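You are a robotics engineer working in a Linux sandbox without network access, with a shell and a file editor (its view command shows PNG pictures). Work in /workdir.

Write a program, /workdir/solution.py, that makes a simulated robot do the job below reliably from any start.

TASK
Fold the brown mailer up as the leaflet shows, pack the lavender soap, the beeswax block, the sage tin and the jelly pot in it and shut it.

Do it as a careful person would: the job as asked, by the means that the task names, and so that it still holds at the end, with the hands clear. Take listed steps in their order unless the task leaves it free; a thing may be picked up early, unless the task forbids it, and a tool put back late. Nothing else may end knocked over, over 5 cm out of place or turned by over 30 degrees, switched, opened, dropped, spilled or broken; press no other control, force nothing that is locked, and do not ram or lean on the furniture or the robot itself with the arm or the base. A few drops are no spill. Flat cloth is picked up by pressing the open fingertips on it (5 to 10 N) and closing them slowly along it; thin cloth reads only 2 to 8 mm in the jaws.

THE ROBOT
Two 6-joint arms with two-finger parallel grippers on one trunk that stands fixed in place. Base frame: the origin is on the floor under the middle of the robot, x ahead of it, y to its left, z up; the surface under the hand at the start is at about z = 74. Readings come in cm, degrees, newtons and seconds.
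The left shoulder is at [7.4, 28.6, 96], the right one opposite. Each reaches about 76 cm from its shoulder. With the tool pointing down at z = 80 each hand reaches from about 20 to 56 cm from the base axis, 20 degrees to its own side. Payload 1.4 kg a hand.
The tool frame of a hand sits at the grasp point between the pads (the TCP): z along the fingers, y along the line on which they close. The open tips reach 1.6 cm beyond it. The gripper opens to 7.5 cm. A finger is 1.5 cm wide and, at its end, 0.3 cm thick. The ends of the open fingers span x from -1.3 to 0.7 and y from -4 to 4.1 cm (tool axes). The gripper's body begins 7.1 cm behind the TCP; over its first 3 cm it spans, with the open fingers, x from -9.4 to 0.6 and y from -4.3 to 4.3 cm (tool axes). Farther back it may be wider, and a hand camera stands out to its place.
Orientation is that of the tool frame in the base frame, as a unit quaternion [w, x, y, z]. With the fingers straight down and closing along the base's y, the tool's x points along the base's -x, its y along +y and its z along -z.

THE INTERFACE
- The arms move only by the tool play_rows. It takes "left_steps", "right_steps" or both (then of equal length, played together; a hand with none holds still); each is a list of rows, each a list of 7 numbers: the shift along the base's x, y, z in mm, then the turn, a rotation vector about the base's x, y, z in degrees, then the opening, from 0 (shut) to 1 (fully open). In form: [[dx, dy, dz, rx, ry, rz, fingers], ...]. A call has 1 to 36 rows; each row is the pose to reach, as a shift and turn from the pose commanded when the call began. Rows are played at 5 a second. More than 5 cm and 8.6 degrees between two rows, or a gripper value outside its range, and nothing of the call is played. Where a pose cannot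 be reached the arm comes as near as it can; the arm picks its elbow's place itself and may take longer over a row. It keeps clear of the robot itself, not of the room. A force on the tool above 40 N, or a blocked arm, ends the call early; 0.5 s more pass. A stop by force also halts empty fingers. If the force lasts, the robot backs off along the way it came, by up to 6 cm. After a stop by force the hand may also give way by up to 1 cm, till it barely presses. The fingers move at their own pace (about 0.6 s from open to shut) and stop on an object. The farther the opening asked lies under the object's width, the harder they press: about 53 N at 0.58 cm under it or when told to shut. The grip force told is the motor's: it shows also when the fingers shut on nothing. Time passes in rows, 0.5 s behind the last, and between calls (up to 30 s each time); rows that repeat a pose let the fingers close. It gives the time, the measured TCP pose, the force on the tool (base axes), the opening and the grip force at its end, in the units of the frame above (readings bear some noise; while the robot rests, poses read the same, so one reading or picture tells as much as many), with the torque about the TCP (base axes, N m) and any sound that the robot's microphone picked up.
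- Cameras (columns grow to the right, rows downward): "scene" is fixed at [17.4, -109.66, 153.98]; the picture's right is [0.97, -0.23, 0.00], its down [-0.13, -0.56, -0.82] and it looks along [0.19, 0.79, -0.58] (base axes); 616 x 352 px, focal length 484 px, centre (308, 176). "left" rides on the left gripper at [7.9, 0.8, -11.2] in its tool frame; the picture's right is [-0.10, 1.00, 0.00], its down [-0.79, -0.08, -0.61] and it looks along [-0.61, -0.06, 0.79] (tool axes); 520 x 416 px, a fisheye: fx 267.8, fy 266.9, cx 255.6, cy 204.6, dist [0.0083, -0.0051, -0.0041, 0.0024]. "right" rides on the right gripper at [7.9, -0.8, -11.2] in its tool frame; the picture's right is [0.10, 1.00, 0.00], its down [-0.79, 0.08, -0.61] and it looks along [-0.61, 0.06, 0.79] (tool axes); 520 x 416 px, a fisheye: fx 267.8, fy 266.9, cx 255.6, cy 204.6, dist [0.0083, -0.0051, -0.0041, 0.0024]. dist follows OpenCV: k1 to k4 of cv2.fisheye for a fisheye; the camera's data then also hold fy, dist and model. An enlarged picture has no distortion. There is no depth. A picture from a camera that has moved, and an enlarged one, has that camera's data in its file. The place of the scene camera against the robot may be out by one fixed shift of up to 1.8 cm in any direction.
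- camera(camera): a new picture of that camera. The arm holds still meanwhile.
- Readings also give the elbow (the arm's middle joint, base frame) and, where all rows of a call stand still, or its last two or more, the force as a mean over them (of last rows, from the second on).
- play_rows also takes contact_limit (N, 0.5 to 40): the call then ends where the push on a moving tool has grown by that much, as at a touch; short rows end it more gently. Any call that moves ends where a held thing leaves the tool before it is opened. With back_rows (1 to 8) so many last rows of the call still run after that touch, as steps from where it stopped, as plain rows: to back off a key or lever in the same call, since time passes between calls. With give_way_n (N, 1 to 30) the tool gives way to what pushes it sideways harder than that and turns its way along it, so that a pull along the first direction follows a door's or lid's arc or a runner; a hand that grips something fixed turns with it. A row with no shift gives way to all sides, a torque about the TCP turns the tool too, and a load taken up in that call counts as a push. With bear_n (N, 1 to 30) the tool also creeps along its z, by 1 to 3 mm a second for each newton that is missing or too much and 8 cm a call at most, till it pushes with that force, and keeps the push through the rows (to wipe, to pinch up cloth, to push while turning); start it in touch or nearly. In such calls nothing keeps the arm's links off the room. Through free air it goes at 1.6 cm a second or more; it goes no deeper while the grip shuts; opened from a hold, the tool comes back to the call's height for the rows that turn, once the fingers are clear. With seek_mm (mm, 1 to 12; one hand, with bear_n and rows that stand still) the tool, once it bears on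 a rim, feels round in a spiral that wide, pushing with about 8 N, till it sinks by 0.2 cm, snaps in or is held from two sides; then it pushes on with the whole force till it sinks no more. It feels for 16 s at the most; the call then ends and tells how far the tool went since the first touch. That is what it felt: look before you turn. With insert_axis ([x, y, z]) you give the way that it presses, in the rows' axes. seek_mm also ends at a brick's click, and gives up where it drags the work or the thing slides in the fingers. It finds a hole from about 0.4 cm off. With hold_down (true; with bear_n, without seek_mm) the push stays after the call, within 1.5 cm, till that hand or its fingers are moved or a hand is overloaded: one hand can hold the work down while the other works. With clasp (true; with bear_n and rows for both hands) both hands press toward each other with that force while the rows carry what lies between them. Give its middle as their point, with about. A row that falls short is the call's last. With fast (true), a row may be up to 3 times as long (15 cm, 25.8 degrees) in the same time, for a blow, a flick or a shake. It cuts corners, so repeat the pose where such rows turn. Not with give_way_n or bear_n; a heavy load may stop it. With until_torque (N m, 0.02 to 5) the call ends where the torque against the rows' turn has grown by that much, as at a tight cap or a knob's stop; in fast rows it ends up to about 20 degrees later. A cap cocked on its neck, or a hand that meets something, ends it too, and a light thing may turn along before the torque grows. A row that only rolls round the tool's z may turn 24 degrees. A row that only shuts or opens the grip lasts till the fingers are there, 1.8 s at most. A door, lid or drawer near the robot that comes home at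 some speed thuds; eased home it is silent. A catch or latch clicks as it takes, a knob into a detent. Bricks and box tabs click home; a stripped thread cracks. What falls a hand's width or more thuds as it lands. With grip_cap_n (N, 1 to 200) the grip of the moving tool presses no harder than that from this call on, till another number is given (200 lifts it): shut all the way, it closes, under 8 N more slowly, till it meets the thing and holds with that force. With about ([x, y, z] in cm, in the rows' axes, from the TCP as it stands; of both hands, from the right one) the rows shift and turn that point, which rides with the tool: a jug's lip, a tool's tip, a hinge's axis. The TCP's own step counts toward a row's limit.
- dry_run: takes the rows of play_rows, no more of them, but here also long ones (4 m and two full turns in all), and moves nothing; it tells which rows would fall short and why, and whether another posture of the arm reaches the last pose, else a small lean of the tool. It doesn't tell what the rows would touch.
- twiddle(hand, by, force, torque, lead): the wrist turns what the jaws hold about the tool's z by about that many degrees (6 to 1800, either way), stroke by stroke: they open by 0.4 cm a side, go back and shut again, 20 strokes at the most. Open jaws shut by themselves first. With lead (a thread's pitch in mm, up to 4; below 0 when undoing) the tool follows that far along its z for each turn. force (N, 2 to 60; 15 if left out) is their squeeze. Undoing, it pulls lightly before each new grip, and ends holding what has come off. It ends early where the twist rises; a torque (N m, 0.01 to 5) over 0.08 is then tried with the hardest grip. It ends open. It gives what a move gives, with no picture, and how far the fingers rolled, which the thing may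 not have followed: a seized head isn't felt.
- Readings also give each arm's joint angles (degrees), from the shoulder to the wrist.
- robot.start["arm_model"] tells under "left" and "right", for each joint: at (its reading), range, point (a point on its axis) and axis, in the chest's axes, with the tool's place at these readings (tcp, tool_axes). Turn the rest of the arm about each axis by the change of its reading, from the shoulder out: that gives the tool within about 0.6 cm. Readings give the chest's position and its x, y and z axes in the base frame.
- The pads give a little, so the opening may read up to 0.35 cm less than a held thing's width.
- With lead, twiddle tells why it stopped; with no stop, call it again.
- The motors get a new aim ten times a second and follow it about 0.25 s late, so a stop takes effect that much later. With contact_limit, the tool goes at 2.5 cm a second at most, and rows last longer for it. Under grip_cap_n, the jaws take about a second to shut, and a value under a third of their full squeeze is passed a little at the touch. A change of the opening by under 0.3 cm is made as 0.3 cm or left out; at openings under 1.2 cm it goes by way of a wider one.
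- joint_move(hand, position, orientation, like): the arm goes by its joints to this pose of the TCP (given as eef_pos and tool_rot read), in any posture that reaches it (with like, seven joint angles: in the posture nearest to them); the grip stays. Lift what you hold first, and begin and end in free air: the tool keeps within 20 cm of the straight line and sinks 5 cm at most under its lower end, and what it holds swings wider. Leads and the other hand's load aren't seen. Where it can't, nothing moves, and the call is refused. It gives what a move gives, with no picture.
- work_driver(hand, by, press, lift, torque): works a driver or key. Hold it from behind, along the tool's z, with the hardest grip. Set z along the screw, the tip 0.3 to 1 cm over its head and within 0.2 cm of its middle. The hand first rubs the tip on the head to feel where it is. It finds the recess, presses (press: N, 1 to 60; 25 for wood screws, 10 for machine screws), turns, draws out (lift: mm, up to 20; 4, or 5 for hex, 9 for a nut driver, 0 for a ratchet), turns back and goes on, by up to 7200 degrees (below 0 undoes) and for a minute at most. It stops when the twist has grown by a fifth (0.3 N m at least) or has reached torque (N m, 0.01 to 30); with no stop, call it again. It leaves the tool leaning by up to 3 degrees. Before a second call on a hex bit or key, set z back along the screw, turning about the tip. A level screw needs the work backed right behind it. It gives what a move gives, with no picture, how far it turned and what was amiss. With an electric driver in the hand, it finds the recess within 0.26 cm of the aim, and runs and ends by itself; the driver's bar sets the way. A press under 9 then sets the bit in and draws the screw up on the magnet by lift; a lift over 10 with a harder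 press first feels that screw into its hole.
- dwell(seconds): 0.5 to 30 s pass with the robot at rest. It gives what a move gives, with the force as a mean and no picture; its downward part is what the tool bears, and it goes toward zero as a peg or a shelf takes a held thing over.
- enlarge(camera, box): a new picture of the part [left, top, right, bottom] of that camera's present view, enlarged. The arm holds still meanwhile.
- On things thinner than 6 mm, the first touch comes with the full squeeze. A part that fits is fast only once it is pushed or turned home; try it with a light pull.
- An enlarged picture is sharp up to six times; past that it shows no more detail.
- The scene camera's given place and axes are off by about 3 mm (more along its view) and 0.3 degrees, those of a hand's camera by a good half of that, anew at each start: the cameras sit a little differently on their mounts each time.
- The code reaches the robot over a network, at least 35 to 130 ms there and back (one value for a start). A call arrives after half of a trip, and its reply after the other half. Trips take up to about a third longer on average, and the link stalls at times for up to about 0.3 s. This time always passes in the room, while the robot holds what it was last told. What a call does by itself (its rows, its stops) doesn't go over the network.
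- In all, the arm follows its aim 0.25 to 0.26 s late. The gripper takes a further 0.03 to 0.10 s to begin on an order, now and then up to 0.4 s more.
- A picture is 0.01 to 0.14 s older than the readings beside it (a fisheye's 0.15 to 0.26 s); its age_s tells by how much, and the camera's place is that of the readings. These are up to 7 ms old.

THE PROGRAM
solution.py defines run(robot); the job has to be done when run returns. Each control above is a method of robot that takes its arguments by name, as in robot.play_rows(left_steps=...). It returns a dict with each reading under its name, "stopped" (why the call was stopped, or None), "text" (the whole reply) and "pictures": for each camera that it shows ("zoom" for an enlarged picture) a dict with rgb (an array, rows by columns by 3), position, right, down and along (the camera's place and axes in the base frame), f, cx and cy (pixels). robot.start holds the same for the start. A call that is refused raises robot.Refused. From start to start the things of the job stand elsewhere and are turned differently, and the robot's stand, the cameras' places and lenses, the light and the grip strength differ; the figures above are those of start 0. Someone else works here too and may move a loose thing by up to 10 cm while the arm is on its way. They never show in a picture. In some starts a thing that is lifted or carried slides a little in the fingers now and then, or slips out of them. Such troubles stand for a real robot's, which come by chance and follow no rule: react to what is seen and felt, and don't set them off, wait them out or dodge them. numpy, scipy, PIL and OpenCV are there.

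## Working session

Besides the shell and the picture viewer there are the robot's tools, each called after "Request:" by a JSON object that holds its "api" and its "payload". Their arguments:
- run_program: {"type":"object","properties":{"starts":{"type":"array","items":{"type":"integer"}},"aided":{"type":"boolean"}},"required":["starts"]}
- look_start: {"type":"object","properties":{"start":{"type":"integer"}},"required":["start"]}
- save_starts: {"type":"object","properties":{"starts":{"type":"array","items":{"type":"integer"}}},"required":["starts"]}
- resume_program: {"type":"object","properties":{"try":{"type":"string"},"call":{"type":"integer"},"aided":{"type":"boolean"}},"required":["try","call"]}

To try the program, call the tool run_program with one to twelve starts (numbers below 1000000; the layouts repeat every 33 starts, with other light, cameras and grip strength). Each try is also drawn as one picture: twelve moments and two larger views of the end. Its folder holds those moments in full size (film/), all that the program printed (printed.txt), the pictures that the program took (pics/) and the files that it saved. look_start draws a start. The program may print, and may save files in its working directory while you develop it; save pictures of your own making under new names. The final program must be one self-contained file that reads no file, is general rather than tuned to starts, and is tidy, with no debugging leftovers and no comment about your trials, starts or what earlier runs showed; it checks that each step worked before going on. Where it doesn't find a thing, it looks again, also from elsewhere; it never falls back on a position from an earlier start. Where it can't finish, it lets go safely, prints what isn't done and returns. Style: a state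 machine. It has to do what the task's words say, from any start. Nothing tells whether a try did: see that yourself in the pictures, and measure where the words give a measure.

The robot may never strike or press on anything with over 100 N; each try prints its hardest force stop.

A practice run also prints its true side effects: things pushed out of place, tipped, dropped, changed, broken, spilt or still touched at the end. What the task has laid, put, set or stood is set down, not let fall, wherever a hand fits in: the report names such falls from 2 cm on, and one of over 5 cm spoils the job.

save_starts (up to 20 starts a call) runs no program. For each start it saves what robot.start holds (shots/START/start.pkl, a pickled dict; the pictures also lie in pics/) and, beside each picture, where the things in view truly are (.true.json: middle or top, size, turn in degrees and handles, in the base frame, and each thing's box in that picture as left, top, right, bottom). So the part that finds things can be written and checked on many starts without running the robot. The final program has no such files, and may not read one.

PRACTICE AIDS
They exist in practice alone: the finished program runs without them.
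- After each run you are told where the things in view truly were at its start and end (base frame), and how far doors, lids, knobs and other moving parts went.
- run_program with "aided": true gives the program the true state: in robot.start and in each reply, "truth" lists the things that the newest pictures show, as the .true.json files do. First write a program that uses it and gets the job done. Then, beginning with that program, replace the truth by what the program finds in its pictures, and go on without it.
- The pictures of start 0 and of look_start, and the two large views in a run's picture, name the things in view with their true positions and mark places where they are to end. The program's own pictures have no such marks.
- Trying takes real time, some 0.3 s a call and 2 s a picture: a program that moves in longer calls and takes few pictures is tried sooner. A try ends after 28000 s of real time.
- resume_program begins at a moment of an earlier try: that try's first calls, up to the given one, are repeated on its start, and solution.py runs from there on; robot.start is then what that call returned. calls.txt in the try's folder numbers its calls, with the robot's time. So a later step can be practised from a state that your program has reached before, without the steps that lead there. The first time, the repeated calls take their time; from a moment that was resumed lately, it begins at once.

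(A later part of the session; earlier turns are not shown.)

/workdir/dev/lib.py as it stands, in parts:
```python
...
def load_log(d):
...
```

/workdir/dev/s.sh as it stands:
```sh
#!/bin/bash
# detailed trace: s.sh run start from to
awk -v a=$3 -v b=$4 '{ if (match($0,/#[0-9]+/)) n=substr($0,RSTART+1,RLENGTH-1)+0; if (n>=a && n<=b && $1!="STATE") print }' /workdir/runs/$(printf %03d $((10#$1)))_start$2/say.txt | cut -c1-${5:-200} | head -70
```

```bash
cd /workdir/dev && sed -n 27,36p lib.py | cut -c1-160; ./s.sh 81 12 113 136 170 | grep -v "look\|plan"; cat > lg.py <<'EOF'
from lib import *
import sys,re
L=load_log('/workdir/runs/'+sys.argv[1]); a,b=map(int,sys.argv[2:4]); h=sys.argv[4]
for e in L:
    if a<=e['n']<=b and e['name']!='camera':
        r=e['r']; st=e['kw'].get(h+'_steps')
        print(e['n'],e['name'],st and (len(st),np.round(st[-1][:6]).astype(int).tolist()),r.get(h+'_eef_pos'),np.round(r.get(h+'_joint angles',[])).astype(int).tolist(),r.get('stopped') or '',*[l[:200] for l in r['text'].split('\n') if not re.match(r'(left|right)_|time|chest',l)])
EOF
python3 lg.py 081_start12 120 141 left | cut -c1-300
```

```text
def load_log(d):
    L=[]
    with open(d+'/log.pkl','rb') as f:
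        while True:
            try: L.append(pickle.load(f))
            except (EOFError,pickle.UnpicklingError): break
    fs=[f for f in sorted(glob.glob(d+'/pics/*.png'),key=lambda f:int(os.path.basename(f).split('_')[0])) if not os.path.basename(f).startswith('000')]
    pe=[e for e in L if e['name'] in('camera','enlarge')]
    for e,f in zip(pe[::-1],fs[::-1]): e['pic']=f
    return L
#114 let_go<haul l[0.7 4.4 6.2] lag[-0.7 1.9 -2.7] F[-1 1 -1] w0.0 | 
#121 twist<seize<haul l[15.5 9.3 9.7] lag[-0.6 1.5 -2.8] F[1 1 -2] w3.1 | BOX 27.5 -0.5 24 t0
#125 grip<seize<haul l[15.8 9.1 9.2] lag[-0.9 1.6 -2.2] F[0 0 0] w0.2 | BOX 27.1 -0.8 25 t1
#126 haul<back_wall l[23.9 1.2 11.8] lag[-1.3 1.9 -2.6] F[-3 -1 0] w0.2 | BOX 36.5 -2.6 20 t6 wingL -2 lid -1
#130 grip<release<haul l[17. 7.6 11.4] lag[-1.3 1.5 -2.3] F[2 0 0] w2.0 | BOX 36.3 -2.8 19 t3
#131 reach_for<release<haul l[18.3 14.7 13.5] lag[-0.8 1.5 -2.8] F[-3 -2 1] w2.0 | BOX 34.8 -2.5 24 t0 backearL 1
#113 back_wall bend:back haul | BOX 34.8 -2.5 24
#134 back_wall bend:back !! #141 Tro the left hand slid off the mailer @ check_hold<bear_down<hold<prepare<bend<crease | 
121 play_rows (5, [13, -57, 6, -2, -1, 1]) [36.56, 17.06, 84.44] [-6, 29, 0, 135, -13, 14, -7]  left joints allow a turn about the tool's z of: [120.0, -130.0] stops so far: 1
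122 play_rows (1, [1, 2, -10, -1, 1, 0]) [36.89, 17.08, 83.8] [-6, 31, 0, 135, -17, 14, -5]  left joints allow a turn about the tool's z of: [120.0, -130.0] stops so far: 1
123 play_rows (1, [0, 0, 0, 0, 0, 0]) [36.96, 17.05, 83.85] [-6, 31, 0, 135, -18, 14, -5]  left joints allow a turn about the tool's z of: [120.0, -130.0] stops so far: 1
124 play_rows (1, [0, 0, 0, 0, 0, 0]) [36.96, 17.05, 83.85] [-6, 31, 0, 135, -18, 14, -5]  left joints allow a turn about the tool's z of: [120.0, -130.0] stops so far: 1
125 play_rows (4, [-1, -1, 3, 1, 0, 0]) [36.87, 17.02, 83.88] [-6, 31, 0, 135, -17, 14, -5]  left joints allow a turn about the tool's z of: [120.0, -130.0] stops so far: 1
126 play_rows (13, [105, -38, 22, 0, -1, -8]) [47.74, 13.33, 86.64] [1, 44, 0, 98, 9, 15, -8]  left joints allow a turn about the tool's z of: [110.0, -130.0] stops so far: 1
127 play_rows (1, [-1, 3, -5, -1, 1, 0]) [47.7, 13.44, 86.14] [1, 45, 0, 98, 9, 14, -9]  left joints allow a turn about the tool's z of: [110.0, -130.0] stops so far: 1
128 play_rows (1, [0, 0, 0, 0, 0, 0]) [47.7, 13.44, 86.13] [1, 45, 0, 98, 9, 14, -9]  left joints allow a turn about the tool's z of: [110.0, -130.0] stops so far: 1
129 play_rows (1, [0, 0, 0, 0, 0, 0]) [47.7, 13.44, 86.14] [1, 45, 0, 98, 9, 14, -9]  left joints allow a turn about the tool's z of: [110.0, -130.0] stops so far: 1
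130 play_rows (4, [0, -1, 6, 1, 0, 0]) [47.41, 13.31, 86.21] [1, 44, 0, 98, 10, 14, -9]  left joints allow a turn about the tool's z of: [110.0, -130.0] stops so far: 1
131 play_rows (6, [-4, 76, 10, 2, 0, 0]) [46.85, 20.68, 87.93] [-8, 52, 0, 78, 66, 14, -52]  left joints allow a turn about the tool's z of: [60.0, -180.0] stops so far: 1
133 play_rows (29, [-74, -124, 19, 38, -61, -5]) [38.85, 8.69, 88.09] [26, 4, 0, 142, -17, 65, -41]  left joints allow a turn about the tool's z of: [70.0, -160.0] stops so far: 1
135 play_rows (26, [-87, 12, -74, -40, 96, 111]) [30.62, 9.6, 82.11] [22, 12, 0, 142, 8, 70, 90]  left joints allow a turn about the tool's z of: [220.0, -20.0] stops so far: 1
137 play_rows (3, [1, 0, -23, -1, 0, 1]) [30.88, 9.57, 79.99] [22, 17, 0, 144, 1, 70, 93]  left joints allow a turn about the tool's z of: [220.0, -20.0] stops so far: 1
138 play_rows (1, [-13, 1, -7, -1, 1, -2]) [29.97, 9.69, 79.36] [21, 18, 0, 145, 0, 68, 92]  left joints allow a turn about the tool's z of: [220.0, -20.0] stops so far: 1
139 play_rows (1, [-1, 0, 0, 0, 0, -1]) [29.94, 9.64, 79.39] [21, 18, 0, 145, -1, 68, 92]  left joints allow a turn about the tool's z of: [220.0, -20.0] stops so far: 1
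140 play_rows (4, [4, 6, -8, 4, 0, 2]) [30.04, 9.94, 78.63] [21, 19, 0, 145, -1, 70, 91]  left joints allow a turn about the tool's z of: [220.0, -20.0] stops so far: 1
141 play_rows (9, [-50, 54, -21, 25, 12, 0]) [24.9, 15.75, 76.23] [25, 19, 0, 141, 24, 88, 93]  left joints allow a turn about the tool's z of: [200.0, -20.0] stops so far: 1
```

```bash
cd /workdir; wc -l dev/src/*; ls dev | head -80
```

```text
   193 dev/src/a_geom.py
    94 dev/src/b_kin.py
   217 dev/src/c_fit.py
   239 dev/src/d_world.py
   214 dev/src/e_body.py
   320 dev/src/f_plan.py
   139 dev/src/g_things.py
   173 dev/src/h_look.py
   309 dev/src/i_hands.py
   325 dev/src/j_fold.py
   118 dev/src/k_pack.py
   277 dev/src/l_job.py
  2618 total
b.sh
bm.py
build.py
cal.pkl
chk.py
ed.py
k7.py
kin.py
last.sh
lay.py
lg.py
lib.py
m.png
mont.py
o1.py
o10.py
o11.py
o12.py
o2.py
o3.py
o4.py
o5.py
o6.py
o7.py
o8.py
o9.py
o9a.txt
o9b.txt
off.py
old
ov.py
p1.py
pics.sh
rect.png
s.sh
servo.pkl
sh.py
sl.py
src
t.py
t2.py
tg.py
tg2.py
tl.py
tq.py
tq2.py
tr.py
tx.py
txt.py
x_a.py
x_b.py
x_base.py
x_cal.py
x_h.py
x_h2.py
x_j.py
x_r.py
x_t.py
```

```bash
cd /workdir/dev; cat src/e_body.py
```

```text
# ---------------------------------------------------------------- moving the arms

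MOST_PUSH = 29.0


class Trouble(Exception):
    """A step did not go as it should."""


class NoRoom(Trouble):
    """The hands cannot get to where a step needs them."""


class Way:
    """A pose for a tool to pass, with its opening (None: as before) and the force (N) that its tip is to exert."""

    def __init__(self, T, grip=None, push=(0, 0, 0)):
        self.T, self.grip = T, grip
        self.push = np.array(push, float) / max(np.linalg.norm(push) / MOST_PUSH, 1)

    def carried(self, frame):
        return Way(frame @ self.T, self.grip, frame[:3, :3] @ self.push)


def ways(path):
    return [w if isinstance(w, Way) else Way(w) for w in (path if isinstance(path, list) else [path])]


class Arm:
    def __init__(self, side, chain, reply):
        self.side, self.chain = side, chain
        self.read(reply)
        self.rest()
        self.grip = min(self.width, OPEN)

    def read(self, reply):
        self.read_pose = read_pose(reply, self.side)
        self.q, _ = self.chain.solve(self.read_pose, np.array(reply[self.side + '_joint angles'], float)[self.chain.used])
        self.width = reply[self.side + '_width']
        self.force = np.array(reply[self.side + '_force'], float)

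    def rest(self):
        self.command, self.aim, self.lead, self.push = self.read_pose, self.q.copy(), np.zeros(6), np.zeros(3)
        self.adrift = True

    def braced(self, Q, push):
        """The joint angles to ask for, so that the soft joints stand at Q while the tip pushes."""
        R, p, points, axes = self.chain.forward_many(np.atleast_2d(Q))
        torque = np.cross(axes, (p + TIP * R[:, :, 2])[:, None] - points) @ push / 100
        return Q + np.degrees(torque / JOINT_STIFFNESS)

    def leading_to(self, row):
        """Rows from where the arm rests to this one."""
        return [tuple(a + s * (b - a) for a, b in zip((self.aim, self.lead, self.push, self.grip), row)) for s in np.linspace(0.1, 1, 10)]

    def commanded(self, aim, lead, push):
        q = self.braced(aim, push)[0] + lead
        return self.chain.forward(np.clip(q, self.chain.range[:, 0] + 2.5, self.chain.range[:, 1] - 2.5))[0]


class Body:
    """The two arms, moved by where their tools truly are."""

    def __init__(self, robot):
        self.robot = robot
        chains = make_chains(robot.start)
        self.arms = {side: Arm(side, chains[side], robot.start) for side in SIDES}
        self.belief = Belief(chains)
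        self.reply, self.carrier = robot.start, None

    def tool(self, side):
        return self.belief.tool(side, self.arms[side].q)

    def aimed(self, side):
        return self.belief.tool(side, self.arms[side].aim)

    def posture(self, side, T, near=None):
        q = self.belief.joints_for(side, T, near)
        if np.greater(gap(self.belief.tool(side, q), T), (0.6, 12)).any():
            raise Trouble(f'the {side} hand cannot reach {np.round(T[:3, 3], 1)}')
        return q

    def take(self, reply):
        for side, arm in self.arms.items():
            before = arm.q
            arm.read(reply)
            self.belief.joints_moved(side, arm.q - before)
        self.reply = reply

    def anchor(self, side):
        """Makes the pose at which an arm stands its commanded pose, which a broken-off move leaves unknown."""
        arm = self.arms[side]
        try:
            reply = self.robot.joint_move(hand=side, position=self.reply[side + '_eef_pos'],
                                          orientation=self.reply[side + '_tool_rot'], like=self.reply[side + '_joint angles'])
        except self.robot.Refused:
            return
        arm.rest()
        arm.adrift = False
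        self.take(reply)

    def play(self, plans, **options):
        """Plays rows of (joint aim, lead against friction, push, opening) for one or both arms; tells whether all were played."""
        while all(plans.values()):
            steps, asked = {}, {}
            for side, plan in plans.items():
                arm = self.arms[side]
                asked[side] = [(arm.commanded(*row[:3]), *row) for row in plan[:36]]
                steps[side + '_steps'] = [[*(10 * (T[:3, 3] - arm.command[:3, 3])).tolist(),
                                           *np.degrees(rotvec(T[:3, :3] @ arm.command[:3, :3].T)).tolist(),
                                           float(np.clip(grip / OPEN, 0, 1))] for T, _, _, _, grip in asked[side]]
            reply = self.robot.play_rows(**steps, **options)
            self.take(reply)
            short = dict(re.findall(r'(left|right) hand out of reach.*?row (\d+)', reply['text']))
            last = min(map(int, short.values()), default=0) - 1
            for side in plans:
                arm = self.arms[side]
                arm.command, arm.aim, arm.lead, arm.push, arm.grip = asked[side][last]
                if reply['stopped'] or side in short:
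                    arm.rest()
            for side in plans:
                if self.arms[side].adrift and not self.arms[side].push.any():
                    self.anchor(side)
            card_left = None if self.carrier else re.search(r'row (\d+).*left the tool', reply['stopped'] or '')
            if card_left:
                row = min(int(card_left[1]), len(plan) - 1)
                plans = {side: self.arms[side].leading_to(plan[row]) + plan[row + 1:] for side, plan in plans.items()}
            elif reply['stopped'] or short:
                return False
            else:
                plans = {side: plan[36:] for side, plan in plans.items()}
        return True

    def move(self, paths, speed=2.5, hold=0, ramp=3.0, leading=0.85, **options):
        """Takes the tools along their ways (base frame), the two in step; speed is in cm a row."""
        paths = {side: [Way(self.aimed(side), self.arms[side].grip, self.arms[side].push)] + ways(path) for side, path in paths.items()}
        legs = max(len(path) for path in paths.values()) - 1
        counts = np.ones(legs, int)
        for path in paths.values():
            path += [path[-1]] * (legs + 1 - len(path))
            for i, (a, b) in enumerate(zip(path, path[1:])):
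                distance, angle = gap(a.T, b.T)
                strain = np.linalg.norm(b.push - a.push)
                counts[i] = max(counts[i], 1 + int(max(distance / speed, angle / min(6.0, 4 * speed)) + strain / ramp))
        plans = {side: [] for side in paths}
        for side, path in paths.items():
            arm = self.arms[side]
            q, lead, grip = arm.aim, arm.lead, arm.grip
            for a, b, count in zip(path, path[1:], counts):
                before, grip = grip, grip if b.grip is None else b.grip
                for s in np.arange(1, count + 1) / count:
                    aim = self.posture(side, blend(a.T, b.T, s), q)
                    lead = np.clip(lead + np.clip(3 * (aim - q), -0.6, 0.6), -leading * JOINT_FRICTION, leading * JOINT_FRICTION)
                    q = aim
                    plans[side].append((q, lead, a.push + s * (b.push - a.push), before + s * (grip - before)))
            plans[side] += [plans[side][-1]] * hold
        return self.play(plans, **options)

    def follow(self, side, path, grip):
        """Takes one arm through these postures."""
        arm = self.arms[side]
        plan, lead = [], arm.lead
        for a, b in zip(path, path[1:]):
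            poses = [arm.chain.forward(a + s * (b - a))[0] for s in np.linspace(0, 1, 9)]
            distance, angle = 8 * np.max([gap(A, B) for A, B in zip(poses, poses[1:])], axis=0)
            count = 1 + int(max(distance / 2.6, angle / 6.0))
            for s in np.arange(1, count + 1) / count:
                lead = np.clip(lead + np.clip(3 * (b - a) / count, -0.6, 0.6), -0.85 * JOINT_FRICTION, 0.85 * JOINT_FRICTION)
                plan.append((a + s * (b - a), lead, np.zeros(3)))
            if len(path) > 2:
                plan.append(plan[-1])
        grips = np.linspace(arm.grip, grip, len(plan) + 1)[1:]
        return self.play({side: [(*row, g) for row, g in zip(plan, grips)]})

    def settle(self, sides, within=0.12, tries=3):
        """Works off what joint friction has left between aim and reading; in free air only."""
        for _ in range(tries):
            plans = {}
            for side in sides:
                arm = self.arms[side]
                distance, angle = gap(self.tool(side), self.aimed(side))
                if distance > within or angle > 10 * within:
                    miss = arm.aim - arm.q
                    pull = arm.lead + miss
                    back = (miss * pull < 0.25 * JOINT_FRICTION * np.abs(miss)) & (np.abs(miss) > 0.15)
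                    lead = np.where(back, np.sign(miss) * 0.7 * JOINT_FRICTION, arm.lead + 0.9 * miss)
                    plans[side] = [(arm.aim, np.clip(lead, -2.5 * JOINT_FRICTION, 2.5 * JOINT_FRICTION), arm.push, arm.grip)]
            if not plans:
                return
            self.play(plans)

    def felt(self, side, height):
        """The lowest corner of the fingertips rests on something of this height."""
        arm = self.arms[side]
        corners = apply(self.tool(side), [(x, y * (arm.width / 2 + t), TIP) for x in (-0.6, 0.6) for y in (-1, 1) for t in (0, 0.3)])
        lowest = corners[corners[:, 2].argmin()]
        miss = height - lowest[2]
        if abs(miss) < 1.0:
            self.belief = self.belief.measured(self.belief.arm_jacobian(side, arm.q, lowest)[2], miss, 0.05)
        return miss

    def shoot(self, side):
        view = View(self.robot.camera(camera=side)['pictures'][side])
        prepare(view)
        arm = self.arms[side]
        return dict(side=side, view=view, q=arm.q.copy(), mount=inverse(arm.read_pose) @ view.read_pose)

    def digest(self, shot, least=FOUND):
        belief, share = observe(self.belief, shot)
        if (share or 0) >= least:
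            self.belief = belief
        return share
```

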